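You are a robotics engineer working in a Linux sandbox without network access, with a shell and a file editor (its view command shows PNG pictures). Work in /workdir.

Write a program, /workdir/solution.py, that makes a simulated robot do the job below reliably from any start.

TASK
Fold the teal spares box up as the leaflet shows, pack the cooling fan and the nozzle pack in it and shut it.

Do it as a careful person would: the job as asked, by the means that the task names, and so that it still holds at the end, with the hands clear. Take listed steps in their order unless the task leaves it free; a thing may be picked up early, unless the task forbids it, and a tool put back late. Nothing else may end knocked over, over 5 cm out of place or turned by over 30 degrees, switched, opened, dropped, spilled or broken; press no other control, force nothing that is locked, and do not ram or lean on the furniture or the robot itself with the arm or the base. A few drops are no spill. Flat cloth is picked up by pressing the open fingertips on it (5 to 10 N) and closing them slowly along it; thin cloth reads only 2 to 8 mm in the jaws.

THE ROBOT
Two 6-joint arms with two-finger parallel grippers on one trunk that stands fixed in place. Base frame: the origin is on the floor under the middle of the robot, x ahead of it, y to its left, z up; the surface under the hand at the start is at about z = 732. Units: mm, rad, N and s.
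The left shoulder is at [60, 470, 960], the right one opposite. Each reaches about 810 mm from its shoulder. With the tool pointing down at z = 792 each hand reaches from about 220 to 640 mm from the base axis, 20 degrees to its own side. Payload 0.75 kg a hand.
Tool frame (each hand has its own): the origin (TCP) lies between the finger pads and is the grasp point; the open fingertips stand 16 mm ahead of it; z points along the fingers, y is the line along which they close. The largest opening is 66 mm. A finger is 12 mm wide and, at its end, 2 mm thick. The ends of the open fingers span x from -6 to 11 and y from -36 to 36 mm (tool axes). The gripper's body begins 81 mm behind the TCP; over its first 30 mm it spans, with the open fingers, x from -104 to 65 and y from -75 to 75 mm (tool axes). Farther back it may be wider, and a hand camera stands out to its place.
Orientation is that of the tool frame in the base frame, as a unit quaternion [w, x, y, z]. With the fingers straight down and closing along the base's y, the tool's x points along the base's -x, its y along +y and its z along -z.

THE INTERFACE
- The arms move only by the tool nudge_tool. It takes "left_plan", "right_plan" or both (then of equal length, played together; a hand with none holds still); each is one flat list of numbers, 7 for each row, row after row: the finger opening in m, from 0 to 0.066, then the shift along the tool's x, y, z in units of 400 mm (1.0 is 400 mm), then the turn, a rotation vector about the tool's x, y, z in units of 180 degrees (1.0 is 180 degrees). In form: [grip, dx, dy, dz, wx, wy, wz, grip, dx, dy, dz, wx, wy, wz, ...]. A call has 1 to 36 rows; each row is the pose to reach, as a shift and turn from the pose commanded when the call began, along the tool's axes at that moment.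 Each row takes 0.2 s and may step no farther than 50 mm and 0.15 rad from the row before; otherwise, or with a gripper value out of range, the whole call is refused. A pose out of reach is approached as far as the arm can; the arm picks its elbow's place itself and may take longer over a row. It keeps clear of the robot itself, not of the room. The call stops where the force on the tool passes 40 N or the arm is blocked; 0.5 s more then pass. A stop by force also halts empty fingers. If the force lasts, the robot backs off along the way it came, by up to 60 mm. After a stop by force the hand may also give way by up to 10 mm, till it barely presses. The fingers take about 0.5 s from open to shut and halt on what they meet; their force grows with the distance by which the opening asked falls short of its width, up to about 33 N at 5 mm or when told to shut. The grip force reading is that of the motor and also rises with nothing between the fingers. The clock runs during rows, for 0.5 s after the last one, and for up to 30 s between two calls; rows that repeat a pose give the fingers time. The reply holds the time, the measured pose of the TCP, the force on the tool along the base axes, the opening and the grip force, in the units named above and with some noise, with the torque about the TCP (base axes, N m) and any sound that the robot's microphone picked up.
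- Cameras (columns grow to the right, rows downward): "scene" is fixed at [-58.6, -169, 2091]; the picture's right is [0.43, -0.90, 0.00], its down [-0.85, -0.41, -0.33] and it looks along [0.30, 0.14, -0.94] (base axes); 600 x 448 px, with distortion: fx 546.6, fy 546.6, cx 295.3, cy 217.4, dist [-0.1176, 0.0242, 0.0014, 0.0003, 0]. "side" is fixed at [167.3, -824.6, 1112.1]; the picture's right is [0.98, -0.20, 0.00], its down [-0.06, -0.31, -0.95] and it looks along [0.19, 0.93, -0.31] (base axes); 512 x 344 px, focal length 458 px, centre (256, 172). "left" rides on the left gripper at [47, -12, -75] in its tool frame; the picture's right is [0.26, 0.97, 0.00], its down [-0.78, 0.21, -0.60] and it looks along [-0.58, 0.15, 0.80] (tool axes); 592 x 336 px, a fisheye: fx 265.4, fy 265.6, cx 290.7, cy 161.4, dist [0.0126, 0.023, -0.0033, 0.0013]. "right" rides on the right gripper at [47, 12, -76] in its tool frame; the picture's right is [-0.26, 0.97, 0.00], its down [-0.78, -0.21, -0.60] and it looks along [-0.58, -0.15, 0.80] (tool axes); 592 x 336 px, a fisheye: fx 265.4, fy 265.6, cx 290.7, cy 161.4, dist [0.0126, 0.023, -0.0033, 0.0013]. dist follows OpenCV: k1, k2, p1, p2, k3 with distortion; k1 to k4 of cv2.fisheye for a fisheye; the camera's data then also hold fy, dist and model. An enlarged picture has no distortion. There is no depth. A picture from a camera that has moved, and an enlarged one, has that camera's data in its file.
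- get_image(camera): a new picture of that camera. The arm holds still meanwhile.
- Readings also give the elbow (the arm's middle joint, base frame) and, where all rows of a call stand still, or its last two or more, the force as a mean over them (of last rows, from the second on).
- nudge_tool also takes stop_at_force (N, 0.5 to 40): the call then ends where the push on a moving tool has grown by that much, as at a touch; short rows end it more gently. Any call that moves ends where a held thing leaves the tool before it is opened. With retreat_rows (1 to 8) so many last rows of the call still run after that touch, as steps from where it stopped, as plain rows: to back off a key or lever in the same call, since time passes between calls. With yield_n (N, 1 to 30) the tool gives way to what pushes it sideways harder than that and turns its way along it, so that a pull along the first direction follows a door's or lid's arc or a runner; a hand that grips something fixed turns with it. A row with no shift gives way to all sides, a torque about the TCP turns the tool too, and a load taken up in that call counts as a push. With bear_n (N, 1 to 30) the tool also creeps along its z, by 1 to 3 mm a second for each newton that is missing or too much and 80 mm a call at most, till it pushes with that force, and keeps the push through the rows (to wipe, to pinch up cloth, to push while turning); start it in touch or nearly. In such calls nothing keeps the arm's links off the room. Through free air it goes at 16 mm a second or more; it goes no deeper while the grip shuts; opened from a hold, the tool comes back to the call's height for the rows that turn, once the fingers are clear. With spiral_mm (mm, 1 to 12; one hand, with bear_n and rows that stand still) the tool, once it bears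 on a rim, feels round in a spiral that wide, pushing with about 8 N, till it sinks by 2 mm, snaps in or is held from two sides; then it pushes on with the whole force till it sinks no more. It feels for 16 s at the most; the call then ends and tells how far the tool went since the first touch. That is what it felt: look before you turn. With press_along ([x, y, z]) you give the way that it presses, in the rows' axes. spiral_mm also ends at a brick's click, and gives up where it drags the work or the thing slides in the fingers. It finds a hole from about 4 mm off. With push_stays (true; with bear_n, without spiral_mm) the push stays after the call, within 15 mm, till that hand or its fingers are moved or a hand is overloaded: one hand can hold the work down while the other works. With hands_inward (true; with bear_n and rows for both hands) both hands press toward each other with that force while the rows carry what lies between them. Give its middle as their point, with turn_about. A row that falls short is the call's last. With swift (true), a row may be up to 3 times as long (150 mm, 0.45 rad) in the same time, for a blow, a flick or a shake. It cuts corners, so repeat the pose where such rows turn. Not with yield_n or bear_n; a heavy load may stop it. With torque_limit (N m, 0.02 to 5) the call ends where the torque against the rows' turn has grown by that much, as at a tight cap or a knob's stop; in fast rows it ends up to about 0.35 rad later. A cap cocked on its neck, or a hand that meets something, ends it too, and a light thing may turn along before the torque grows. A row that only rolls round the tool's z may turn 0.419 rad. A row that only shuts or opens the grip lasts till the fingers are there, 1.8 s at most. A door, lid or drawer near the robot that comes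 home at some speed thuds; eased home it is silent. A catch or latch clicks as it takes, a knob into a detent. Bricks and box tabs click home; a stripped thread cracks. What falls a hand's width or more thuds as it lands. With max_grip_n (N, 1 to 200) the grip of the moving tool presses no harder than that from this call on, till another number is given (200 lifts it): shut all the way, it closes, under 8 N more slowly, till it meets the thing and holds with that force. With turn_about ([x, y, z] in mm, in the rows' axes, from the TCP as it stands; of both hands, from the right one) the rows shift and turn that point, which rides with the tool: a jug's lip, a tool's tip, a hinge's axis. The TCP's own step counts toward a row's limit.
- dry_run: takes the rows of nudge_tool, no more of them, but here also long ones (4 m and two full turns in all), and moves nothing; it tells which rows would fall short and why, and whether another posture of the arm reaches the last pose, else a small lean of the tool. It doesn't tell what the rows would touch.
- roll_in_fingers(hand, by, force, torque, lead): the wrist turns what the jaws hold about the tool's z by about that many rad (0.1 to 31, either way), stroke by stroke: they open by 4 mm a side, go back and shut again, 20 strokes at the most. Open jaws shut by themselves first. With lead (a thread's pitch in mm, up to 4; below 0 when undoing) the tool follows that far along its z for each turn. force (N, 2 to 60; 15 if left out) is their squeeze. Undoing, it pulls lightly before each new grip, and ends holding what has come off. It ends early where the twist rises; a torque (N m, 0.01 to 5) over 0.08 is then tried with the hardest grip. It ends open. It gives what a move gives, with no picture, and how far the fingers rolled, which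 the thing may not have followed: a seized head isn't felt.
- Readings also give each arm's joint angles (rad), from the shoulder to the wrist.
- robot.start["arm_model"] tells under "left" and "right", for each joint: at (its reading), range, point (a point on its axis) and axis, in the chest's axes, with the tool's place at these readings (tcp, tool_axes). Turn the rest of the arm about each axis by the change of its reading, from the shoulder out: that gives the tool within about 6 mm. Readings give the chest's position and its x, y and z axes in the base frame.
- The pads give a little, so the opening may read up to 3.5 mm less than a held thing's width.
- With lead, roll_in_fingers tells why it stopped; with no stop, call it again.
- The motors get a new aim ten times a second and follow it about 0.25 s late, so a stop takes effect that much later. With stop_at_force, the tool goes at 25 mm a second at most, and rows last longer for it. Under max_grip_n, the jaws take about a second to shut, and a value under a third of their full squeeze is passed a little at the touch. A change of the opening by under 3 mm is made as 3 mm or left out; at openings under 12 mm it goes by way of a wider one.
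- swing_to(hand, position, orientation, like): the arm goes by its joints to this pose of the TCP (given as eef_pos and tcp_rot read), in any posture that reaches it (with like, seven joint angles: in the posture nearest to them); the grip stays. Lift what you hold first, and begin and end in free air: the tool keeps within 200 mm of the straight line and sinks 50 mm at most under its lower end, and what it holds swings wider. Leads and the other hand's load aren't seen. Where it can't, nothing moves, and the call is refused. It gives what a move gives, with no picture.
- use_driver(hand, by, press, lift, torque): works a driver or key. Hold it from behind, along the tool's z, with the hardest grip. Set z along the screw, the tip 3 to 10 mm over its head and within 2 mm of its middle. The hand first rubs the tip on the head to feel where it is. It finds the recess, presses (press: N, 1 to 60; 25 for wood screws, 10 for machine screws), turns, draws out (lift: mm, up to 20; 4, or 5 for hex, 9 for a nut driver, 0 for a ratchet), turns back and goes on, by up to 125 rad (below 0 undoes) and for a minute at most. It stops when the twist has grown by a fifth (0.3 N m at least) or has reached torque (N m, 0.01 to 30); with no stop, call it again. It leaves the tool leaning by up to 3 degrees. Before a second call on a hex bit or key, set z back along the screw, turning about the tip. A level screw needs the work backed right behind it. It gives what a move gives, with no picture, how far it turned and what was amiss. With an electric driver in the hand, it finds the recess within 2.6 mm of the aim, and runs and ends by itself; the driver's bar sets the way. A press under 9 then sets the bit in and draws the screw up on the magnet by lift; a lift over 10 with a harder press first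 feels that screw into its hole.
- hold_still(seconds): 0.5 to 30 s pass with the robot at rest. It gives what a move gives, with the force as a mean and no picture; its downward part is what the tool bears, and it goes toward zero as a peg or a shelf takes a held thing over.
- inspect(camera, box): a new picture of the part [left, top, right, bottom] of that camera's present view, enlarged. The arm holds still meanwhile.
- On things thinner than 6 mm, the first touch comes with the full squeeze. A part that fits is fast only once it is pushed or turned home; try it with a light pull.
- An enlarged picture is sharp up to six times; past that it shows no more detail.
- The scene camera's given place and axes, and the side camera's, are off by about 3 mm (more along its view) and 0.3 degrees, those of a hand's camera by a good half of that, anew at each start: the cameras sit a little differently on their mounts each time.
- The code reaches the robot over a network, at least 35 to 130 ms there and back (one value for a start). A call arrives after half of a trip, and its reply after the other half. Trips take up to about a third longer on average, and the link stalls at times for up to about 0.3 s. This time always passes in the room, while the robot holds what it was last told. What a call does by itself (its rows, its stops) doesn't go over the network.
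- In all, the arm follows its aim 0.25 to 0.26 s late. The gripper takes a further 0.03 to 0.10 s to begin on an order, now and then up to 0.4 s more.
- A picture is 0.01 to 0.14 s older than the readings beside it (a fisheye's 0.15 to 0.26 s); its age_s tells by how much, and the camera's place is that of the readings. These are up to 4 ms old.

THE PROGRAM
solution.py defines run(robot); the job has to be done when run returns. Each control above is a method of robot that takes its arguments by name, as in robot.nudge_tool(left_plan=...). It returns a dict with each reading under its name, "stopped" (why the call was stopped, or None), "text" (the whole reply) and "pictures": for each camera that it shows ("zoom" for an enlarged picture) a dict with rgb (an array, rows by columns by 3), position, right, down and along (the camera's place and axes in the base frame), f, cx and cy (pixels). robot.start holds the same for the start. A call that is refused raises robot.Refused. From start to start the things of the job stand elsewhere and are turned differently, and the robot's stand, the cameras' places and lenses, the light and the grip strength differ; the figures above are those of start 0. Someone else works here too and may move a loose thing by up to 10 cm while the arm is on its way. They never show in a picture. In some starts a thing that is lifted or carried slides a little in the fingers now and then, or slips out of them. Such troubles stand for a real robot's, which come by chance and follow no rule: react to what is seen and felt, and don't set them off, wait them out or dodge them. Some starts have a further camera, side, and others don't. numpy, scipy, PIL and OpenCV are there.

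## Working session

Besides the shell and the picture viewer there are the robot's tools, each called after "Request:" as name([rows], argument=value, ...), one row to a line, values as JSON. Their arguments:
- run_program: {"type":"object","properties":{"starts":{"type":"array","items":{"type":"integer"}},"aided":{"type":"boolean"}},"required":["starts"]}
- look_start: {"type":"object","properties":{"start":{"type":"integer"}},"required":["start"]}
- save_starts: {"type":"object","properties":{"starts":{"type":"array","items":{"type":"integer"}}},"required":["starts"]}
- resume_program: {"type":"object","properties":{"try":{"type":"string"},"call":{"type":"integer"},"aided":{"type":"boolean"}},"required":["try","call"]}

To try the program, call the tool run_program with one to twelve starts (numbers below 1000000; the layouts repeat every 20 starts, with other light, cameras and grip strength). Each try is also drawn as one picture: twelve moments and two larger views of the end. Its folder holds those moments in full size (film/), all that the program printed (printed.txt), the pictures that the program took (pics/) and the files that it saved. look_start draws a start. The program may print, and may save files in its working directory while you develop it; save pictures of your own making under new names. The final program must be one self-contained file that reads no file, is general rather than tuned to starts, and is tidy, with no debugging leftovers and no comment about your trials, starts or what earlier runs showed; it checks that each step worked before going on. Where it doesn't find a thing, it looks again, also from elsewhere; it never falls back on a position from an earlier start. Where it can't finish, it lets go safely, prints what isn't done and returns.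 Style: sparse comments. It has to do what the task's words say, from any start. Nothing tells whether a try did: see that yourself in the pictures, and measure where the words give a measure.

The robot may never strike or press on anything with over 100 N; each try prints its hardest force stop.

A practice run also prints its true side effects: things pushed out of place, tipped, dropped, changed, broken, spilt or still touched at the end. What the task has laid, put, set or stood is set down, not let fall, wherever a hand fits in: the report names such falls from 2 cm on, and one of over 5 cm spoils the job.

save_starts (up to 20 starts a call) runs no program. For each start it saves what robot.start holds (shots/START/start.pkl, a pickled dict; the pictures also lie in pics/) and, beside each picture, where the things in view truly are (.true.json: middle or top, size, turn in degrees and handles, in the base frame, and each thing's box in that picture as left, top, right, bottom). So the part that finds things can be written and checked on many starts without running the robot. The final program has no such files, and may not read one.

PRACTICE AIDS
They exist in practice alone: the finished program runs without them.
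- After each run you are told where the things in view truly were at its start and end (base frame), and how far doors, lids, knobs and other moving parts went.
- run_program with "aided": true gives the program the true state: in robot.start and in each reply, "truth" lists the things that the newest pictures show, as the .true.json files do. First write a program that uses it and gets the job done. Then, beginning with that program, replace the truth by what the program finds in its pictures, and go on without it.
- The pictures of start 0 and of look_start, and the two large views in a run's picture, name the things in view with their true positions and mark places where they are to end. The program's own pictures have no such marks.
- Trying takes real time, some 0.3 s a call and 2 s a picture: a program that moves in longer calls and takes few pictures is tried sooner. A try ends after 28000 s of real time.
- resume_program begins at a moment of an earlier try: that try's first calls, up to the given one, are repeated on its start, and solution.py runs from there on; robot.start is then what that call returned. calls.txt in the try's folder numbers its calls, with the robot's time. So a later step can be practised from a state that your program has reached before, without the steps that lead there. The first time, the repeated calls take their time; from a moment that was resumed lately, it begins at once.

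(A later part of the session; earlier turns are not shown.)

```bash
cd /workdir; cat fin/p2.py
```

```text
# The box

def both_halves(half):
    return half + [(-u, v) for u, v in reversed(half)]


def mirrored(outline, su, sv=1):
    return [(su * u, sv * v) for u, v in outline]


SIDE = [(86.5, -68.8), (139.4, -68.8), (139.4, 68.8), (86.5, 68.8)]
EAR = [(90, 68.3), (137.8, 68.3), (137.8, 108.3), (128.2, 128.1), (90, 128.1)]
WING = [(82, 131.2), (90.9, 133), (100.2, 138.6), (109.2, 149), (126.5, 180.3), (126.5, 233.3), (82, 250.5)]
ENDS, WALLS = {1: 'near', -1: 'far'}, {1: 'back', -1: 'front'}
# Each panel's parent, the (u, v) that leads square onto its crease, and its outline in the flat blank.
PANELS = {
    'base': (None, None, both_halves([(86.5, -71.6), (86.5, 71.6)])),
    'front wall': ('base', (0, -71.6), both_halves([(88, -124.6), (86.5, -71.6)])),
    'wall top': ('front wall', (0, -124.6), both_halves([(84, -131.3), (84, -124.6)])),
    'inner wall': ('wall top', (0, -131.3), both_halves([(80.7, -182.7), (83.8, -131.3)])),
    'back wall': ('base', (0, 71.6), both_halves([(86.5, 71.6), (86.5, 124.6)])),
    'lid': ('back wall', (0, 124.6), both_halves([(82.6, 124.6), (82.6, 257.6)])),
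    'flap': ('lid', (0, 257.6), both_halves([(77, 257.6), (65.3, 302)])),
    **{f'{end} side': ('base', (su * 86.5, 0), mirrored(SIDE, su)) for su, end in ENDS.items()},
    **{f'{end} front ear': (f'{end} side', (0, -68.3), mirrored(EAR, su, -1)) for su, end in ENDS.items()},
    **{f'{end} back ear': (f'{end} side', (0, 68.3), mirrored(EAR, su)) for su, end in ENDS.items()},
    **{f'{end} wing': ('lid', (su * 82, 0), mirrored(WING, su)) for su, end in ENDS.items()}}
NAMES = list(PANELS)
HALF_CARD = 1.5


def panel_frames(angles):
    frames = {'base': Frame((0, 0, HALF_CARD), EYE)}
    for name, angle in zip(NAMES[1:], angles):
        parent, (u, v), _ = PANELS[name]
        frames[name] = frames[parent].about((u, v, 0), Rx(angle * np.sign(v)) if v else Ry(-angle * np.sign(u)))
    return frames


def card_model():
    """The panels as slabs (planes, and which of them are teal), and points along their edges."""
    planes, teal = np.tile([0, 0, 1, -HALF_CARD], (len(NAMES), 9, 1)), np.ones((len(NAMES), 9), bool)
    edges = []
    for i, name in enumerate(NAMES):
        outline = np.array([(u, v, 0) for u, v in PANELS[name][2]])
        creases = [np.array([*crease, 0]) for other, (parent, crease, _) in PANELS.items()
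                   if parent and name in (other, parent)]
        planes[i, 0, 2] = -1
        for k, (a, b) in enumerate(zip(outline, np.roll(outline, -1, 0))):
            along = unit(b - a)
            out = np.cross(along, Z) * np.sign(np.cross(along, Z) @ (a - outline.mean(0)))
            planes[i, k + 2] = [*out, -out @ a]
            teal[i, k + 2] = any(max(abs((end - c) @ unit(c)) for end in (a, b)) < 1 for c in creases)
            edges += [(i, *(a + along * s + Z * face), *along)
                      for s in np.arange(2.5, norm(b - a) - 2, 4.5) for face in (HALF_CARD, -HALF_CARD)]
    edges = np.array(edges)
    return planes, teal, edges[:, 0].astype(int), edges[:, 1:4], edges[:, 4:]


PLANES, PLANE_IS_TEAL, EDGE_PANEL, EDGE_POINT, EDGE_ALONG = card_model()


class Box:
    """A state of the box: x, y and heading in the job's own coordinates, then the creases' angles."""

    def __init__(self, state, mirror):
        self.state, self.mirror = np.array(state, float), mirror
        self.place = self.state[:3]
        self.frame = Frame((state[0], mirror * state[1], TABLE), np.diag([1, mirror, 1]) @ Rz(state[2]))
        frames = panel_frames(self.state[3:]).values()
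        self.origins = self.frame.at([frame.origin for frame in frames])
        self.axes = self.frame.axes @ np.array([frame.axes for frame in frames])

    def __getitem__(self, name):
        return self.state[2 + NAMES.index(name)]

    def moved(self, place):
        return Box([*place, *self.state[3:]], self.mirror)

    def bent(self, angles):
        return Box([*self.place, *(angles.get(name, self[name]) for name in NAMES[1:])], self.mirror)

    def outlines(self):
        return [Frame(origin, axes).at([(u, v, 0) for u, v in outline])
                for origin, axes, (_, _, outline) in zip(self.origins, self.axes, PANELS.values())]

    def edge_points(self, which=slice(None), ahead=0):
        panel, points = EDGE_PANEL[which], EDGE_POINT[which] + ahead * EDGE_ALONG[which]
        return self.origins[panel] + np.einsum('nij,nj->ni', self.axes[panel], points)

    def shows_teal(self, eye, targets):
        """Whether each ray from the eye meets a teal face first."""
        normals = np.einsum('pij,pkj->pki', self.axes, PLANES[..., :3])
        gaps = np.einsum('pki,pi->pk', normals, self.origins - eye) - PLANES[..., 3]
        rates = (unit(targets - eye) @ normals.reshape(-1, 3).T).reshape(-1, *gaps.shape) + 1e-9
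        depths = gaps / rates
        entries = np.where(rates < 0, depths, 0)
        entry = entries.max(2)
        entry[entry > np.where(rates > 0, depths, np.inf).min(2)] = np.inf
        rays, first = np.arange(len(targets)), entry.argmin(1)
        return np.isfinite(entry[rays, first]) & PLANE_IS_TEAL[first, entries[rays, first].argmax(1)]


# Seeing

TABLE_MAP = (170, -620), (820, 680)


def tealness(rgb):
    return (rgb[..., 1] - rgb[..., 0]) / (rgb.mean(-1) + 12)


class View:
    """A picture, moved by a correction of its camera's place, with what the arms hide blanked out."""

    def __init__(self, picture, correction, hidden=()):
        self.picture = picture
        self.eye = correction.at(picture['position'])
        self.axes = np.array([picture[axis] for axis in ('right', 'down', 'along')]) @ correction.axes.T
        self.rgb = cv2.GaussianBlur(picture['rgb'].astype(np.float32), (0, 0), 0.7)
        mask = np.zeros(self.rgb.shape[:2], np.uint8)
        for solid in hidden:
            if picture.get('model') == 'fisheye' or norm(unit(solid - self.eye) - self.axes[2]).min() < 0.8:
                cv2.fillConvexPoly(mask, cv2.convexHull(self.project(solid).clip(-9999, 9999).astype(np.int32)), 1)
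        self.rgb[cv2.dilate(mask, np.ones((7, 7), np.uint8)) > 0] = np.nan

    def correction(self, slip):
        """The camera's slip (a shift, then a turn about itself) as a motion of the whole frame."""
        return Frame(slip[:3], EYE).about(self.eye, rot(slip[3:]))

    def project(self, points, slip=None):
        if slip is not None:
            points = self.correction(slip).local(points)
        x, y, z = np.moveaxis((points - self.eye) @ self.axes.T, -1, 0)
        lens, k = self.picture, self.picture.get('dist')
        if lens.get('model') == 'fisheye':
            radius = np.hypot(x, y) + 1e-9
            angle = np.arctan2(radius, z)
            scale = angle * np.polyval([*k[3::-1], 1], angle**2) / radius
            a, b = x * scale, y * scale
        else:
            a, b = x / z, y / z
            if k is not None:
                r2 = np.minimum(a * a + b * b, 1.5)
                scale = np.polyval([k[4], k[1], k[0], 1], r2)
                a, b = (a * scale + 2 * k[2] * a * b + k[3] * (r2 + 2 * a * a),
                        b * scale + 2 * k[3] * a * b + k[2] * (r2 + 2 * b * b))
        return np.stack([lens['cx'] + lens['f'] * a, lens['cy'] + lens.get('fy', lens['f']) * b], -1)

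    def colours(self, pixels):
        pixels = pixels.astype(np.float32)
        return cv2.remap(self.rgb, pixels[..., 0], pixels[..., 1], cv2.INTER_LINEAR, borderValue=(np.nan,) * 3)

    def from_above(self, low, high, cell, height=0):
        """A map of a level plane: each cell's place and colour."""
        x, y = np.meshgrid(np.arange(low[0], high[0], cell), np.arange(low[1], high[1], cell))
        places = np.dstack([x, y, np.full(x.shape, TABLE + height)])
        return places[..., :2], self.colours(self.project(places))


def match_edges(view, box, reach, slip=None):
    """The teal borders that the box should show, and where within reach (pixels) the picture has them."""
    which = np.arange(len(EDGE_PANEL))
    eye = view.eye if slip is None else view.eye + slip[:3]
    points = box.edge_points(which)
    along = box.edge_points(which, 1) - points
    across = np.cross(unit(points - eye), along)
    keep = (norm(across) > 0.35) & np.isfinite(view.colours(view.project(points, slip)[None])[0, :, 0])
    across = unit(across) * norm(points - eye)[:, None] / view.picture['f']
    teal = np.zeros((4, len(which)), bool)
    teal[:, keep] = [box.shows_teal(eye, (points + k * across)[keep]) for k in (-2, -0.3, 0.3, 2)]
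    keep &= (teal[0] == teal[1]) & (teal[1] != teal[2]) & (teal[2] == teal[3])
    if not keep.any():
        return which[keep], np.zeros((0, 2)), np.zeros((0, 2)), keep[keep]
    which, points, along = which[keep], points[keep], along[keep]
    pixels = view.project(points, slip)
    normals = unit(view.project(points + along, slip) - pixels)[:, ::-1] * (1, -1)
    outward = view.project(points + (across * np.where(teal[0], 1, -1)[:, None])[keep], slip) - pixels
    normals *= np.sign((normals * outward).sum(1))[:, None]
    steps = np.arange(-reach - 3, reach + 3.1, 0.5)
    rgb = view.colours(pixels[:, None] + normals[:, None] * steps[:, None])
    level = np.clip((tealness(rgb) - 0.08) / 0.3, 0, 1)
    drop = np.nan_to_num(level[:, 2:-10] - level[:, 10:-2])
    best = np.argmax(drop * (1 - 0.3 * np.abs(steps[6:-6]) / reach), 1)
    rows, near = np.arange(len(best))[:, None], best[:, None] + np.arange(12)
    slope = np.nan_to_num(np.diff(rgb[..., 0] - rgb[..., 1]))[rows, near].clip(1e-3) ** 2
    offsets = (slope * (steps[near] + 0.25)).sum(1) / slope.sum(1)
    return which, pixels + normals * offsets[:, None], normals, drop[rows[:, 0], best] > 0.55


def fit(view, box, prior, spread, reaches):
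    """Fit the box's state and the camera's slip to a picture, each as far as its spread lets it."""
    values, free, split = np.r_[box.state, np.zeros(6)], spread > 0, len(box.state)

    def errors(x, sample):
        values[free] = x
        pixels = view.project(Box(values[:split], box.mirror).edge_points(which[sample]), values[split:])
        return ((pixels - targets[sample]) * normals[sample]).sum(1)

    def cost(x, noise):
        e = errors(x, found) / noise
        return np.r_[np.sign(e) * np.sqrt(np.log1p(e * e)), (x - prior[free]) / spread[free]]

    for reach in reaches:
        which, targets, normals, found = match_edges(view, Box(values[:split], box.mirror), reach, values[split:])
        if found.sum() < 12:
            return box, np.zeros(6), 0.0
        best = least_squares(cost, values[free], args=(max(reach / 4, 1),), x_scale='jac', max_nfev=15).x
        close = np.abs(errors(best, found)) < 1.5
    return Box(values[:split], box.mirror), values[split:], close.sum() / (len(found) + 20)


def scan(view, box, name):
    """The box with one crease at the angle that agrees best with the picture, or in doubt as expected."""
    def agreement(candidate):
        found = match_edges(view, candidate, 3)[3]
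        return found.sum() - 0.45 * len(found) + (4 if 'ear' in name else 11) * (abs(candidate[name] - box[name]) < 12)

    # The back wall stays upright only while the lid is far enough down for its wings to hold it.
    least = max(2 * box['back wall'] - 130, 0) if name == 'lid' else 0
    angles = np.arange(least, 95, 1.2) if name in ('back wall', 'lid') else range(0, 112, 4)
    return max((box.bent({name: angle}) for angle in angles), key=agreement)


def search(view, shapes, span, turns, cell=4):
    """The shape of the box, its place within span and its turn, whose outline covers the most teal."""
    half, origin = 330 // cell, shapes[0].frame.origin
    reach = span + half * cell
    places, rgb = view.from_above(origin - reach, origin + reach + 1, cell)
    evidence = np.nan_to_num(np.clip((tealness(rgb) - 0.23) / 0.15, -1, 1))
    results = []
    for box, turn in product(shapes, turns):
        stamp = np.zeros((2 * half + 1,) * 2, np.uint8)
        for corners in box.moved(box.place + (0, 0, turn)).outlines():
            shadow = view.eye + (corners - view.eye) * (view.eye[2] - TABLE) / (view.eye[2] - corners[:, 2:])
            cv2.fillConvexPoly(stamp, (((shadow - origin)[:, :2] / cell + half) * 16).astype(np.int32), 1, shift=4)
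        _, score, _, (i, j) = cv2.minMaxLoc(cv2.matchTemplate(evidence, stamp.astype(np.float32), cv2.TM_CCORR))
        x, y = places[j + half, i + half]
        results.append((score, box.moved((x, box.mirror * y, box.place[2] + turn))))
    return max(results, key=itemgetter(0))[1]


def stands_out(feature, size, marks, cell, eye):
    """For each cell of a map: by how much a block there outdoes all four rims, and at which heading.

    The map lies at half the block's height; eye is the camera's place from the map's middle.
    Marks are light spots on the block's top: their distance from both its axes, radius and weight.
    """
    layers = np.dstack([np.nan_to_num(feature), np.isfinite(feature)]).astype(np.float32)
    half = int((np.hypot(*size[:2]) / 2 + 18) / cell)
    grid = np.dstack(np.meshgrid(*[np.arange(-half, half + 1) * cell] * 2))
    levels = np.array([grid + (eye[:2] - grid) * z / eye[2] for z in np.linspace(-0.5, 0.5, 7) * size[2]])
    headings = np.arange(0, 90 if size[0] == size[1] else 180, 2 * cell)

    def mean(mask):
        total, share = cv2.split(cv2.filter2D(layers, -1, mask / mask.sum(), borderType=cv2.BORDER_CONSTANT))
        return np.where(share > 0.5, total / (share + 1e-6), np.nan)

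    scores = []
    for heading in headings:
        local = levels @ Rz(heading)[:2, :2]
        beyond = np.abs(local) - np.array(size[:2]) / 2
        distance = beyond.max(-1).min(0)
        rim = (distance > cell / 2) & (distance < 3 * cell + 1)
        rims = [mean(rim & (beyond[3].argmax(-1) == k) & (local[3, ..., k] * side > 0))
                for k in (0, 1) for side in (1, -1)]
        band = mean((distance < 0) & (distance > -3 * cell - 1))
        score = np.nan_to_num(band - 0.8 * np.max(rims, 0) - 0.2 * np.median(rims, 0), nan=-1)
        for offset, radius, weight in marks:
            spots = np.exp(-(norm(np.abs(local[-1]) - offset) / radius)**2)
            score += weight * np.nan_to_num(mean(spots**0.13) - mean(spots)).clip(0, 1)
        scores.append(score)
    return np.max(scores, 0), headings[np.argmax(scores, 0)]


def blackness(rgb):
    return -np.log(rgb.max(-1) + 10) - 1.5 * np.clip(np.ptp(rgb, axis=-1) / (rgb.mean(-1) + 12), 0.1, 0.35)


def yellowness(rgb):
    """Yellow counts, and so does the white that glare makes of it."""
    yellow, blue = rgb[..., :2].min(-1), rgb[..., 2]
    glare = 3 * np.log(rgb[..., 1].clip(190) + 10)
    return np.log((yellow - blue / 2).clip(40) + 30) + ((yellow - blue) / (rgb.mean(-1) + 12)).clip(0) + glare


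class Thing:
    def __init__(self, name, size, feature, least_contrast, marks=()):
        self.name, self.size, self.marks = name, size, marks
        self.feature, self.least_contrast = feature, least_contrast
        self.place, self.heading, self.ground = None, 0, None

    def candidates(self, view, low=TABLE_MAP[0], high=TABLE_MAP[1], cell=3):
        """The contrast, place and heading of the likeliest spots on its ground, best first."""
        places, rgb = view.from_above(low, high, cell, self.size[2] / 2)
        middle = np.array([*places.mean((0, 1)), TABLE + self.size[2] / 2])
        score, headings = stands_out(self.feature(rgb), self.size, self.marks, cell, view.eye - middle)
        score[self.ground.query(places)[0] > 32] = -1
        for _ in range(4):
            best = np.unravel_index(score.argmax(), score.shape)
            yield score[best], np.array([*places[best], TABLE]), headings[best]
            score[norm(places - places[best]) < 40] = -1

    def find(self, view, near, span=75, margin=0):
        contrast, place, heading = next(self.candidates(view, near - span, near + span, 1.5))
        found = contrast > self.least_contrast + margin
        if found:
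            self.place, self.heading = place, heading
        return found


def table_top(view, box):
    """A map's cells, and among them the even surface round the box and what the picture does not show."""
    places, rgb = view.from_above(*TABLE_MAP, 2.5)
    shade = cv2.GaussianBlur(np.log(np.nan_to_num(rgb, nan=1e3) + 10), (0, 0), 1.2)
    even = (np.hypot(*np.gradient(shade, axis=(0, 1))).max(-1) < 0.022) & (tealness(rgb) < 0.15)
    labels = cv2.connectedComponents(even.astype(np.uint8), connectivity=4)[1]
    close = norm(places - box.frame.at((0, 60, 0))[:2]) < 290
    warm = rgb[..., 1] > np.maximum(0.8 * rgb[..., 0], rgb[..., 2])
    counts = np.bincount(labels[even & close & warm], minlength=2)
    return places, np.isin(labels, np.flatnonzero(counts > max(0.15 * counts.max(), 1))), np.isnan(rgb[..., 0])
```

```bash
cd /workdir; cat fin/p3.py; sed -n 278,293p fin/p4.py
```

```text
# The job

# Where the box lies best (x, y, heading) for each stage of the work.
FOR_SIDES, FOR_FRONT, FOR_LOCK, FOR_LID = STOPS = np.array([(408, 22, 160), (412, 22, 169), (405, -10, 172),
                                                            (410, -5, 184)])
MIDDLE = np.array([400, 0, TABLE])
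SURVEY = [((-30, -60, 130), 50, 75, 0), ((-20, -90, 100), 50, 80, 70), ((20, 40, 110), 55, 55, 40),
          ((10, -30, 80), 85, 55, -20), ((-40, -60, 100), 55, 80, -70), ((40, -60, 100), 25, 55, -40)]
CAMERA_SPREAD = np.array([3.5, 3.5, 5, 0.35, 0.35, 0.35])


def true_hand(arm, reading, offsets, mount):
    q, p, R = reading
    (p0, R0), (p1, R1) = arm.tool(q), arm.tool(q + offsets)
    return Frame(p + p1 - p0, R1 @ R0.T @ R).sub(mount[:3], rot(mount[3:]))


class Shot:
    """A picture from a hand's camera with that arm's readings."""

    def __init__(self, rig, arm):
        self.picture = rig.call('get_image', camera=arm.name)['pictures'][arm.name]
        self.arm, self.reading, self.width = arm, (arm.read_q, arm.read_p, arm.read_R), arm.width

    def hand(self):
        return true_hand(self.arm, self.reading, self.arm.offsets, self.arm.mount)

    def view(self):
        hand, (_, p, R) = self.hand(), self.reading
        return View(self.picture, hand.sub(axes=R.T).sub(-p), [hand.at(f) for f in fingers(self.width)])


def camera_shift(shots):
    """How far a hand's camera is off its given place, from the fingertips' corners in its pictures."""
    view, hand = View(shots[0].picture, Frame((0, 0, 0), EYE)), Frame(*shots[0].reading[1:])
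    shade = np.log(np.max([shot.picture['rgb'] for shot in shots], (0, 3)) + np.float32(10))
    tips, seen = block((8,), (-33, 33), (16,)), []
    for tip in tips:
        corner, *sides = view.project(hand.at(tip + [(0, 0, 0), (-5, 0, 0), (1.5, 2 * np.sign(tip[1]), -5)]))
        x, y = corner.round().astype(int) - 22
        patch = shade[y:y + 45, x:x + 45]
        patch = np.clip(patch - np.percentile(patch, 5), 0, 0.9).astype(np.float32)
        dark = np.argwhere(patch < 0.45)[:, ::-1]
        point = dark[(dark @ unit(corner - sides).sum(0)).argmax()].clip(1, 43)
        seen.append(cv2.cornerSubPix(patch, np.float32([[point]]), (5, 5), (1, 1), (3, 30, 0.01))[0, 0] + (x, y))
    best = least_squares(lambda shift: (view.project(hand.at(tips - shift)) - seen).ravel(), np.zeros(3))
    return best.x if norm(best.fun) < 2.5 and norm(best.x) < 12 else None


class Bench:
    """The arms, the cameras and what is known of the box and the things."""

    def __init__(self, robot):
        self.rig = Rig(robot)
        self.go, self.move, self.wait = self.rig.go, self.rig.move, self.rig.wait
        self.scene = robot.start['pictures']['scene']
        self.correction = Frame((0, 0, 0), EYE)
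        self.box, self.loose, self.parked = None, set(), {}
        self.front_arm, self.lid_arm = self.rig.arms

    def clear(self, *arms):
        """Let go, back out and swing the hands over the robot's own plate, out of the camera's way."""
        for arm in arms or self.rig.arms:
            if self.parked.get(arm) is arm.order:
                continue
            if arm.tip[2] < TABLE + 190:
                loose = arm.goal.but(grip=min(arm.width + 16, 66) if arm.goal.grip < arm.width - 1 else None)
                out = loose.but(-45 * loose.R[:, 2])
                up = out.but(Z * max(TABLE + 190 - out.p[2], 0))
                self.go(arm, *map(arm.in_reach, (loose, loose, out, up)), speed=130, max_grip_n=200)
            self.rig.swing(arm, Pose((70, -220 * arm.sign, 950), aim(88 * arm.sign, 85), arm.goal.grip))
            self.parked[arm] = arm.order

    def approach(self, arm, pose, hold=1):
        """Come down to a pose from high above it."""
        high = arm.in_reach(pose.but(Z * max(TABLE + 190 - pose.p[2], 0)))
        self.go(arm, high, pose, speed=180, turn=45, hold=hold)

    def overview(self, points=None, margin=20):
        """A picture from the scene camera, enlarged on the points if any are given."""
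        if points is None:
            picture = self.rig.call('get_image', camera='scene')['pictures']['scene']
        else:
            spread = (points[:, None] + block(*[(-margin, margin)] * 2, (0,))).reshape(-1, 3)
            pixels = View(self.scene, self.correction).project(spread)
            whole, low, high = np.array(self.scene['rgb'].shape[1::-1]), pixels.min(0), pixels.max(0)
            size = np.clip(((high - low) / whole).max(), 1 / 6, 1) * whole
            corner = np.clip((low + high - size) / 2, 0, whole - size)
            picture = self.rig.call('inspect', camera='scene', box=[int(x) for x in (*corner, *corner + size)])
            picture = picture['pictures']['zoom']
        return View(picture, self.correction, [solid for arm in self.rig.arms for solid in arm.solids()])

    def refine(self, view, box, unknown):
        spread = np.r_[20, 20, 8, [4 * (name in self.loose) for name in NAMES[1:]], np.zeros(6)]
        if unknown:
            box = fit(view, box, np.r_[box.state, np.zeros(6)], spread, (18, 9, 4))[0]
            for name in unknown:
                box = scan(view, box, name)
        box, _, support = fit(view, box, np.r_[box.state, np.zeros(6)], spread, (6, 3) if unknown else (18, 9, 4))
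        return support, box

    def look(self, *unknown, elsewhere=None):
        """Measure the box anew, the creases named at any angle; returns how far it has shifted."""
        before = self.box
        self.loose.update(unknown)
        support, box = self.refine(self.overview(np.vstack(before.outlines())), before, unknown)
        if support < 0.6:
            grid = product(range(0, 91, 15), repeat=len(unknown)) if support < 0.42 else ()
            shapes = [before, *(before.bent(dict(zip(unknown, angles))) for angles in grid)]
            other = search(elsewhere or self.overview(), shapes, 150, range(-45, 46, 3))
            other = self.refine(self.overview(np.vstack(other.outlines())), other, unknown)
            support, box = max((support, box), other, key=itemgetter(0))
        if support < 0.3:
            raise Failed('the box cannot be made out')
        self.box = box
        return norm(box.edge_points() - box.moved(before.place).edge_points()).max()

    def views(self):
        """Pictures of the whole table: from the scene camera, then from the hands held over it."""
        self.clear()
        yield self.overview()
        for arm, pitch in product(self.rig.arms, (76, 64, 88, 52)):
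            self.go(arm, Pose((270, -280 * arm.sign, 1020), aim(0, pitch), 66), speed=180, turn=45, hold=3)
            view = Shot(self.rig, arm).view()
            self.clear()
            yield view

    def take_stock(self, *unknown):
        """Measure the box with the hands clear of it."""
        for _ in range(2):
            with suppress(Failed):
                self.clear()
                return self.look(*unknown)
        for view in self.views():
            with suppress(Failed):
                return self.look(*unknown, elsewhere=view)
        raise GaveUp('the box cannot be made out')

    def find_blank(self):
        flat = Box(np.r_[450, 50, np.zeros(len(NAMES))], 1)
        for view in self.views():
            box = search(view, [flat], 280, range(0, 360, 3))
            x, y, heading = box.place
            if abs(wrap(heading)) < 90:
                box = Box(np.r_[x, -y, wrap(-heading) + 180, box.state[3:]], -1)
            close = self.overview(np.vstack(box.outlines()))
            spread = np.r_[50, 50, 20, np.zeros(len(NAMES) - 1), CAMERA_SPREAD]
            box, slip, support = fit(close, box, np.r_[box.state, np.zeros(6)], spread, (14, 7, 3, 3))
            if support > 0.5:
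                self.box, self.correction = box, close.correction(slip)
                self.front_arm, self.lid_arm = self.rig.arms[::box.mirror]
                return
        raise GaveUp('the flat box was not found')

    def survey(self, arm):
        """Pictures of the blank from several poses of one hand, each with the blank's place at the time."""
        for _ in range(3):
            shots = []
            for offset, heading, pitch, roll in SURVEY:
                self.go(arm, Pose(MIDDLE + offset * np.array([1, arm.sign, 1]),
                                  aim(heading * arm.sign, pitch, roll * arm.sign), 66), speed=180, turn=40, hold=3)
                shots.append((Shot(self.rig, arm), self.box))
            self.clear()
            if self.look() < 2:
                return shots
        raise GaveUp('the box does not lie still')

    def calibrate(self):
        """Find the joints' offsets and the cameras' errors that make all pictures of the blank agree."""
        shots = [shot for arm in self.rig.arms for shot in self.survey(arm)]
        spread = np.r_[np.tile(np.repeat([3, 3, 2, 0.25], 3), 2), 5, 5, 0.3]
        prior = np.zeros(len(spread))
        for first, arm in zip((6, 18), self.rig.arms):
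            shift = camera_shift([shot for shot, _ in shots if shot.arm is arm])
            if shift is not None:
                prior[first:first + 3], spread[first:first + 3] = shift, 0.4
        values, seen = prior, {}

        def drift(x):
            return Frame((x[24], x[25], 0), EYE).about(MIDDLE, Rz(x[26]))

        def errors(x):
            parts, world = [(x - prior) / spread], drift(x)
            for shot, hand in seen.items():
                own = x[:24].reshape(2, 2, 6)[self.rig.arms.index(shot.arm)]
                model = true_hand(shot.arm, shot.reading, *own)
                parts += [(model.origin - world.at(hand.origin)) / 0.8,
                          rotvec(model.axes @ (world.axes @ hand.axes).T) / 0.27]
            return np.concatenate(parts)

        for shot, box in shots * 2:
            view = shot.view()
            reaches = (10, 5, 3) if shot in seen else (40, 30, 20, 12, 6, 3)
            slack = np.r_[np.zeros(len(box.state)), 20, 20, 20, 5, 5, 5]
            _, slip, support = fit(view, box, np.r_[box.state, np.zeros(6)], slack, reaches)
            if support > 0.55:
                hand = shot.hand()
                seen[shot] = view.correction(slip).sub(hand.origin, hand.axes)
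                values = least_squares(errors, values, x_scale=spread, loss='soft_l1', f_scale=2, max_nfev=8).x
                for arm, own in zip(self.rig.arms, values[:24].reshape(2, 2, 6)):
                    arm.offsets, arm.mount = own
        if min(sum(shot.arm is arm for shot in seen) for arm in self.rig.arms) < 3:
            raise GaveUp('the hands could not be measured against the blank')
        for arm in self.rig.arms:
            arm.settle(66)
        self.correction = drift(values).sub(self.correction.origin, self.correction.axes)
        self.look()

    def confirm(self, slack=15):
        if self.look() > slack:
            raise Failed('the box was moved')

    def press(self, arm, spot, headings, pitches, force, grip=60, above=70, turn=0):
        """Hold the box down with two fingertips at a spot of its own frame, turned by turn."""
        def path(heading, pitch):
            touch = self.box.frame.sub(Z / 2, Rz(turn)).pose(spot, aim(heading, pitch), grip, point=HEEL)
            return [touch.but(Z * above), touch.but(Z * 12), touch, touch, touch.but(force=-Z * force)]
        choice = arm.choose(path, headings, pitches)
        self.go(arm, path(*choice)[0], speed=180, turn=45)
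        self.confirm()
        self.go(arm, *path(*choice), speed=60)
        self.look()

    def take_card(self, arm, low=0.8, high=7):
        self.go(arm, arm.goal.but(grip=0), hold=4)
        if not low < arm.width < high:
            raise Failed('the card is not in the grip')

    def drag(self, goal):
        """Slide the blank over the table under the fingertips of both hands."""
        spots = {self.front_arm: (-80, (125, 110, 140, 95)), self.lid_arm: (160, (-100, -85, -115, -70))}
        frames = [self.box.moved(place).frame for place in np.linspace(self.box.place, goal, 5)]
        paths = {}
        for arm, (v, headings) in spots.items():
            def path(heading, pitch):
                return [frame.pose((0, v, 3.5), aim(heading, pitch), 20, point=HEEL) for frame in frames]
            paths[arm] = path(*arm.choose(path, headings, (60, 50, 42, 70, 80)))
        self.move({arm: [path[0].but(Z * 80)] for arm, path in paths.items()}, speed=180, turn=45)
        if self.look() > 8:
            return
        self.move({arm: [path[0].but(Z * 12), path[0], path[0], path[0].but(force=-Z * 7)]
                   for arm, path in paths.items()}, speed=60)
        self.move({arm: [pose.but(force=3 * unit(path[-1].p - path[0].p) - Z * 7) for pose in path]
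                   for arm, path in paths.items()}, speed=60, turn=20, hold=2)
        self.move({arm: [arm.goal.but(force=-Z * 5), arm.goal.but()] for arm in paths})

    def haul(self, goal):
        """Slide the box over the table by one of its sides."""
        frames = [self.box.moved(place).frame for place in np.linspace(self.box.place, goal, 5)]

        def path(arm, su, pitch):
            R = aim(90 if arm is self.front_arm else -90, pitch)
            along = [frame.pose((su * 86.5, 0, 30), R, 0) for frame in frames]
            return [along[0].but(Z * 70, 40), along[0].but(grip=40), *along, along[-1].but(Z * 70, 30)]

        def merit(choice):
            arm, _, pitch = choice
            return arm.ease(path(*choice)) - abs(pitch - 80) / 10

        choice = max(product((self.front_arm, self.lid_arm), (1, -1), (88, 80, 72, 64)), key=merit)
        arm, (hover, take, *along, leave) = choice[0], path(*choice)
        self.approach(arm, hover)
        if self.look() > 8:
            return
        self.go(arm, take, speed=80)
        self.take_card(arm)
        self.go(arm, *(pose.but(force=-Z * 2) for pose in along), speed=70, turn=20, hold=2)
        self.go(arm, along[-1].but(grip=30), leave)

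    def bring(self, goal, slack=9):
        """See that the box lies within slack (mm at its walls) of the goal."""
        target = self.box.place
        for _ in range(7):
            way, lag = goal - self.box.place, np.clip(target - self.box.place, -4, 4)
            if norm(way * (1, 1, 2.5)) < slack:
                return
            target = self.box.place + way * min(1, 55 / max(abs(way[2]), 1)) + lag * (lag * way > 0)
            slide = self.haul if self.box['front wall'] > 20 else self.drag
            slide(target)
            self.clear()
            self.look()
        if norm((goal - self.box.place) * (1, 1, 2.5)) > 2 * slack:
            raise Failed('the box could not be slid into place')


        def upper(u, height, opening, roll, along=90):
            return crease().pose((u, along, height), Ry(roll) @ R, opening, point=(2.5, su * opening / 2, 16))

        self.go(worker, on_flap(lid_frame(self.box.frame, self.slope()), 0, 56, 90), speed=180, turn=45)
        if start < 35:
            self.go(worker, grip(start, 56, 150), speed=120)
            self.go(worker, grip(start, 56), speed=80)
            self.take_card(worker)
            self.go(worker, *(grip(fold, lift=min(fold / 15, 3)) for fold in np.linspace(start, 102, 5)), turn=35)
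            self.wait(3)
            self.go(worker, grip(78, lift=2), grip(55), grip(55, 30), grip(55, 30, 142), turn=35)
        self.go(worker, upper(54, 30, 50, 8, 142), upper(54, 30, 56, 8), turn=45)
        self.go(worker, upper(15, 33, 58, 8), upper(-6, 33, 58, 6), upper(-20, 33, 44, 3), upper(-32, 32, 34, 0),
                speed=40)
        self.go(worker, upper(-38, gap - HALF_CARD, gap, 0), speed=20, hold=3)
        self.wait(7)
```

```bash
cd /workdir; cat fin/trouble.py; cat hr.sh; cat h.sh; cat fin/live.py; cat fin/ed.py; cat lg.sh
```

```text
from live import *
class T(LiveJob):
    mode=''
    def overview(s,*a):
        v=super().overview(*a)
        if 'blind' in s.mode and 'locate' in where(): v.rgb[:]=120
        return v
    def locate(s,thing):
        super().locate(thing); T={t['name']:t for t in s.rig.truth or []}.get(thing.name); log('LOCATED',thing.name,thing.place,thing.heading,T and (T['centre'],T['yaw']))
    def under_lid(s,xy):
        t=s.things[1]; s.bring(P.FOR_LID+130*P.Y,25); s.locate(t); s.carry(t,np.array([*xy,TABLE]),(85,75,65)); s.clear(); s.bring(P.FOR_LID,25)
    def pack(s,thing,attempt):
        if 'under' in s.mode and attempt==0 and thing is s.things[1]: s.under_lid(s.xy); log('PLACED UNDER')
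        if 'slip' in s.mode and attempt==0:
            go=s.go
            def slip(arm,*path,**kw):
                if kw.get('speed')==140:
                    s.go=go; mid=arm.goal.toward(path[0],s.share[s.things.index(thing)]); go(arm,mid,**kw); go(arm,mid.but(grip=66),hold=3); log('SLIPPED')
                go(arm,*path,**kw)
            s.go=slip
        super().pack(thing,attempt)
    def shut(s,attempt):
        if 'abort' in s.mode and attempt==0:
            look=s.look
            def l(*u):
                if s.box['lid']>40: s.look=look; raise P.Failed('test abort')
                return look(*u)
            s.look=l
        if 'notuck' in s.mode and attempt==0:
            move=s.move
            def m(paths,**kw):
                if kw.get('speed')==22: s.move=move; s.clear(s.front_arm); paths={s.lid_arm:paths[s.lid_arm]}; go=s.go; s.go=lambda arm,*p,**k: go(arm,*p,**k) if arm is s.lid_arm else (setattr(s,'go',go))
                move(paths,**kw)
            s.move=m
        super().shut(attempt)
#!/bin/sh
# hr.sh 'python dict: call-time clock -> (run, first step)' : harness that picks its state by the resumed arm pose
cat > /workdir/solution.py <<EOT
import sys; sys.path.insert(0,'/workdir/fin')
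from trouble import *
def run(robot):
    cases=$1
    def off(c):
        d=pickle.load(open(f'/workdir/runs/{c[0]}/st{c[1]}.st','rb'))
        return sum(norm(a['read_p']-np.array(robot.start[a['name']+'_eef_pos'])) for a in d['arms'])
    c=min(cases,key=off); j=T(robot); j.mode=c[2] if len(c)>2 else ''; log('CASE',c,off(c))
    j.play(c[1],19,resume=c[0],strict=5)
EOT
/workdir/fin/build.sh
#!/bin/sh
# h.sh first last [resume] [strict]
R=None; [ -n "$3" ] && [ "$3" != "-" ] && R="'$3'"
cat > /workdir/solution.py <<EOF
import sys; sys.path.insert(0,'/workdir/fin')
from live import *
def run(robot):
    LiveJob(robot).play($1,$2,resume=$R,strict=${4:-2})
EOF
/workdir/fin/build.sh
import sys,pickle,time,os; sys.path[:0]=['/workdir/fin','/workdir/src']
import numpy as np, prog as P
from prog import Z,TABLE,norm
from boxm import truth_state
from chk import where
from PIL import Image
LOG=open('log.txt','w')
def log(*a): print(*a,file=LOG,flush=True)
def true_box(truth,mirror,last):
    pose,ang=truth_state(truth)
    sw={'r':'near','l':'far'} if mirror>0 else {'l':'near','r':'far'}
    N={'front':'front wall','top':'wall top','inner':'inner wall','back':'back wall','lid':'lid','flap':'flap'}; S={'side':'side','bear':'back ear','fear':'front ear','wing':'wing'}
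    A={N.get(k) or f'{sw[k[0]]} {S[k[1:]]}':v for k,v in ang.items()}
    b=(last if last is not None else P.Box(np.zeros(17),mirror)).bent(A)
    if pose is not None: b=b.moved([pose[0],mirror*pose[1],pose[2]%360 if mirror>0 else P.wrap(-pose[2])+180])
    return b
SH={n:''.join(w[0] for w in n.split()) if ' ' in n else n for n in P.NAMES}
class LiveRig(P.Rig):
    n=0; truth=None; job=None; told=None; tb=None
    def call(s,control,**kw):
        rep=super().call(control,**kw); s.n+=1; s.rep=rep; s.truth=rep.get('truth',s.truth)
        note=[l for l in rep['text'].split('\n') if l.startswith(('stopped','heard')) or 'out of reach' in l]
        if note: log('   NOTE',s.n,where(),note)
        j=s.job
        if s.truth and j.box is not None: s.tb=true_box(s.truth,j.box.mirror,s.tb)
        if control=='nudge_tool': s.force={a:np.array(rep[a.name+'_force']) for a in s.arms}
        return rep
    def move(s,paths,**kw):
        try: super().move(paths,**kw)
        finally:
            j=s.job
            if j.box is not None and hasattr(s,'force'):
                L=j.box.frame.axes.T; i=lambda v:str(np.round(v).astype(int).tolist()).replace(' ',''); o=''
                if s.tb is not None:
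                    old=s.told if s.told is not None else s.tb; ch={SH[n]:round(s.tb[n]) for n in P.NAMES[1:] if abs(s.tb[n]-old[n])>1.5}
                    tilt={t['name']:t for t in s.truth}.get('teal spares box',{}).get('tilt')
                    s.told=old.bent({n:s.tb[n] for n in P.NAMES[1:] if SH[n] in ch}); o=f'{s.tb.place} {tilt or ""} '+' '.join(f'{k}={v}' for k,v in ch.items())
                e=lambda a:P.Frame(*a.tool(a.q)).at(a.goal.point)-a.goal.p
                log('  ',s.n,where().split('/')[-1],o,*[f"{'F' if a is j.front_arm else 'B'}{'*' if a in paths else ''} e{i(L@e(a))} f{i(L@s.force[a])} w{a.width:.0f}" for a in (j.front_arm,j.lid_arm) if j.parked.get(a) is not a.order])
class LiveJob(P.Job):
    keep=True
    def __init__(s,robot):
        robot.start.setdefault('pictures',{}).setdefault('scene',None)
        P.Rig,old=LiveRig,P.Rig; super().__init__(robot); P.Rig=old; s.rig.job=s; s.rig.truth=robot.start.get('truth'); s.t0=time.time()
        shot=P.Shot; job=s
        class Shot(shot):
            def __init__(x,rig,arm):
                super().__init__(rig,arm); job.dump('h',dict(picture=x.picture,arm=arm.name,reading=x.reading,width=x.width,offsets=arm.offsets,mount=arm.mount))
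        P.Shot=Shot
    def dump(s,kind,d):
        if s.keep: pickle.dump(dict(d,truth=s.rig.truth,tb=s.rig.tb,box=s.box,where=where(),loose=set(s.loose),unknown=getattr(s,'unknown',())),open(f'{kind}{s.rig.n:03d}.pkl','wb'))
    def overview(s,*a):
        v=super().overview(*a); s.dump('s',dict(picture=v.picture,correction=s.correction,solids=[x for a in s.rig.arms for x in a.solids()])); return v
    def refine(s,*a):
        r=super().refine(*a); s.support=r[0]; return r
    def look(s,*unknown,**kw):
        s.unknown=unknown; t=time.process_time(); r=super().look(*unknown,**kw); tb=s.rig.tb; s.unknown=()
        log('LOOK',s.rig.n,where(),s.box.place,f'sup {s.support:.2f} moved {r:.1f} cpu {time.process_time()-t:.1f}',{SH[n]:round(s.box[n]) for n in unknown},
            *(('ERR',s.box.place-tb.place,{SH[n]:round(s.box[n]-tb[n]) for n in P.NAMES[1:] if abs(s.box[n]-tb[n])>2.5}) if tb is not None else ()))
        return r
    def calibrate(s):
        super().calibrate()
        for a in s.rig.arms: log('CAL',a.name,a.offsets,a.mount)
    def carry(s,thing,*a):
        T={t['name']:t for t in s.rig.truth or []}.get(thing.name); log('CARRY',thing.name,thing.place,thing.heading,T and (T['centre'],T['yaw']),'to',a[0]); super().carry(thing,*a)
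    def state(s):
        return dict(n=s.rig.n,arms=[a.__dict__ for a in s.rig.arms],clicks=s.rig.clicks,tb=s.rig.tb,things=[(t.place,t.heading) for t in s.things],ground=s.things[0].ground,
                    job={k:getattr(s,k) for k in ('scene','correction','box','loose')},parked=[s.parked.get(a) is a.order for a in s.rig.arms])
    def load(s,path):
        d=pickle.load(open('/workdir/runs/'+path+'.st','rb')); s.rig.n=d['n']; s.rig.clicks=d['clicks']; s.rig.tb=d['tb']; s.__dict__.update(d['job'])
        for a,x,p in zip(s.rig.arms,d['arms'],d['parked']):
            a.__dict__.update(x)
            if p: s.parked[a]=a.order
        for t,(p,h) in zip(s.things,d['things']): t.place,t.heading=p,h; t.ground=d.get('ground') or s.old_ground(path)
        s.front_arm,s.lid_arm=s.rig.arms[::s.box.mirror]
    def old_ground(s,path):
        import glob
        d=[d for d in (pickle.load(open(f,'rb')) for f in sorted(glob.glob('/workdir/runs/'+path.split('/')[0]+'/s0[34]*.pkl'))) if 'prepare' in d['where'].split('/')[-1]][-1]
        j=P.Job.__new__(P.Job); j.rig=s.rig; j.box=d['box']; j.things=s.things; j.find_blank=j.calibrate=lambda:0; j.overview=lambda:P.View(d['picture'],d['correction'],d['solids']); j.prepare(); return s.things[0].ground
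    def play(s,first=0,last=99,resume=None,strict=False):
        steps=s.steps(); k=first
        try:
            if resume: s.load(resume.replace(':','/st') if ':' in resume else f'{resume}/st{first}')
            else: s.prepare()
            for k in range(first,min(last+1,len(steps))):
                pickle.dump(s.state(),open(f'st{k}.st','wb')); log('STEP',k,steps[k][0],'call',s.rig.n,'real',round(time.time()-s.t0))
                name,action,ranges=steps[k]
                def act(attempt):
                    if attempt: log('RETRY',k,attempt)
                    if attempt>=(strict or 9): raise P.GaveUp('strict')
                    try: action(attempt)
                    except P.Failed as f: log('FAILED',f); raise
                s.carry_out(name,act,ranges)
            pickle.dump(s.state(),open(f'st{k+1}.st','wb')); log('STEP',k+1,'end call',s.rig.n); print('done up to',k,'real',round(time.time()-s.t0))
        except (P.Failed,P.GaveUp) as e: print('GAVE UP at',k,e); log('GAVE UP',e)
def sub(path,*pairs):
    s=open('/workdir/fin/'+path).read()
    for a,b in zip(pairs[::2],pairs[1::2]):
        assert s.count(a)==1,(s.count(a),a)
        s=s.replace(a,b)
    open('/workdir/fin/'+path,'w').write(s)
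#!/bin/sh
# lg.sh run [from step] [to step]: full log between steps;   lg.sh run s : summary only
for d in /workdir/runs/$1*; do f=$d/log.txt
if [ "$2" = s ]; then echo "== $(basename $d)"; grep -E '^(STEP|FAILED|RETRY|GAVE|   NOTE)|ERR.*: -?(1[4-9]|[2-9][0-9]|1[0-9][0-9])[,}]|sup 0\.[0-5]' $f | grep -v 'left the tool' | cut -c1-170 | awk '/^STEP/{printf "%s(%s) ", $2, $(NF-2); s=1; next} {if(s) print ""; s=0; print} END{print ""}'
else awk -v a=${2:-0} -v b=${3:-99} '/^STEP/{k=$2} k>=a&&k<=b' $f | cut -c1-170; fi; done
```

```bash
cd /workdir; ./lg.sh 076 18 19 | tail -32; ls runs | tail -20
```

```text
   391 press:927 [402.   10.4 183.5]   F* e[3,-3,-2] f[5,-2,1] w49
LOOK 392 press:928/confirm:918 [402.3   6.2 182.5] sup 0.85 moved 0.0 cpu 0.2 {} ERR [ 0.2 -4.2 -1. ] {'wt': 4, 'iw': -3}
   393 press:929 [401.9  11.1 183.5] 1  F* e[1,-4,-1] f[-1,1,20] w49
LOOK 394 shut:1311/press:930 [402.2   7.3 182.5] sup 0.91 moved 1.1 cpu 0.2 {} ERR [ 0.3 -3.8 -0.9] {'wt': 4, 'iw': -3}
   395 shut:1334 [401.9  11.1 183.5] 1  F e[1,-4,-1] f[-1,2,20] w49 B* e[0,2,-3] f[3,-1,1] w56
   396 shut:1336 [401.8  12.3 183.5] 2 bw=62 F e[1,-4,0] f[-1,1,21] w49 B* e[1,2,-2] f[2,1,-4] w56
   397 shut:1338 [401.8  12.3 183.3] 2 bw=87 lid=4 F e[1,-4,0] f[-1,2,21] w49 B* e[1,3,-1] f[4,3,3] w56
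   398 shut:1339 [402.   13.1 183.5] 2 bw=91 lid=53 F e[1,-5,-1] f[0,0,22] w49 B* e[-1,3,0] f[4,6,2] w59
   399 shut:1344 [402.2  12.6 183.6]   F* e[0,-2,-1] f[1,0,-3] w49 B e[-1,3,0] f[2,3,3] w59
LOOK 400 cover:1501/shut:1346 [402.2   8.4 182.7] sup 0.74 moved 1.4 cpu 0.2 {} ERR [ 0.  -4.2 -0.9] {'wt': 4, 'iw': -3, 'flap': 7}
   401 shut:1347 [402.1  13.1 183.8]  lid=51 F* e[2,-2,-3] f[4,-4,1] w49 B e[-1,2,0] f[2,3,3] w59
   402 shut:1349 [402.5  13.9 183.5]  lid=73 flap=121 F* e[2,3,-1] f[-1,-3,0] w49 B* e[-1,1,1] f[3,10,7] w55
   403 shut:1352 [402.5  13.9 183.5]  lid=76 F e[1,2,-2] f[-1,-3,0] w49 B* e[-1,2,1] f[3,7,7] w56
   404 shut:1355 [401.5  14.2 183.4]  lid=81 flap=96 F* e[0,0,0] f[-4,3,-3] w49 B e[1,2,-3] f[2,5,3] w56
   405 shut:1357 [401.5  14.2 183.5]  lid=87 flap=93 F e[0,-1,1] f[-5,2,-3] w49 B* e[1,1,0] f[5,6,3] w56
   407 clear:778 [401.7  14.5 183.4]   F* e[-1,-1,0] f[1,1,-3] w49 B e[0,0,0] f[3,3,3] w56
   409 clear:778 [401.6  14.5 183.4]  bw=88 lid=89 flap=90 nbe=94 B* e[0,2,-2] f[0,2,-3] w56
LOOK 412 carry_out:1538/take_stock:841 [403.3  10.4 182.4] sup 0.65 moved 2.8 cpu 2.2 {'bw': 89, 'lid': 83} ERR [ 1.7 -4.1 -1. ] {'wt': 4, 'iw': -3, 'lid': -7, 'fbe': -6}
STEP 19 press the lid level call 412 real 108
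   413 press:927 [401.7  14.5 183.5]   F* e[1,0,-2] f[4,-5,0] w23
LOOK 416 press:928/confirm:918 [400.4  10.3 182.4] sup 0.58 moved 2.9 cpu 0.3 {} ERR [-1.2 -4.2 -1.1] {'wt': 4, 'iw': -3, 'lid': -7, 'fbe': -6}
   417 press:929 [401.6  15.  183.5] 1 lid=92 flap=88 F* e[1,-3,-1] f[-7,7,17] w23
LOOK 420 level_lid:1367/press:930 [400.2  11.1 182.5] sup 0.58 moved 1.0 cpu 0.3 {} ERR [-1.3 -4.  -1. ] {'wt': 4, 'iw': -3, 'lid': -9, 'fbe': -6}
   422 clear:778 [400.8  15.2 183.5]   F* e[0,0,-1] f[0,-1,-2] w23
LOOK 424 carry_out:1538/take_stock:841 [402.8  11.1 182.6] sup 0.65 moved 2.7 cpu 2.0 {'bw': 89, 'lid': 84} ERR [ 2.  -4.1 -1. ] {'wt': 4, 'iw': -3, 'lid': -9, 'fbe': -6}
RETRY 19 1
   425 press:927 [400.8  15.2 183.5]   F* e[3,1,-2] f[3,-5,0] w23
LOOK 428 press:928/confirm:918 [399.4  11.  182.5] sup 0.59 moved 3.4 cpu 0.3 {} ERR [-1.3 -4.2 -1. ] {'wt': 4, 'iw': -3, 'lid': -9, 'fbe': -6}
   429 press:929 [400.8  15.5 183.5]   F* e[1,-2,0] f[-4,5,18] w23
LOOK 432 level_lid:1367/press:930 [399.5  11.2 182.6] sup 0.59 moved 0.2 cpu 0.3 {} ERR [-1.2 -4.3 -1. ] {'wt': 4, 'iw': -3, 'lid': -9, 'fbe': -6}
   434 clear:778 [400.4  15.6 183.6]   F* e[0,1,2] f[0,0,-3] w23
LOOK 436 carry_out:1538/take_stock:841 [402.3  11.6 182.6] sup 0.65 moved 2.9 cpu 2.6 {'bw': 89, 'lid': 84} ERR [ 1.9 -4.  -1. ] {'wt': 4, 'iw': -3, 'lid': -9, 'fbe': -6}
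066_start201
067_start201
068_start201
069_start201
070_start201
071_start201
072_start210
072_start211
072_start212
072_start213
072_start214
072_start215
072_start216
072_start217
072_start218
072_start219
073_start210
074_start216
075_start217
076_start211
```

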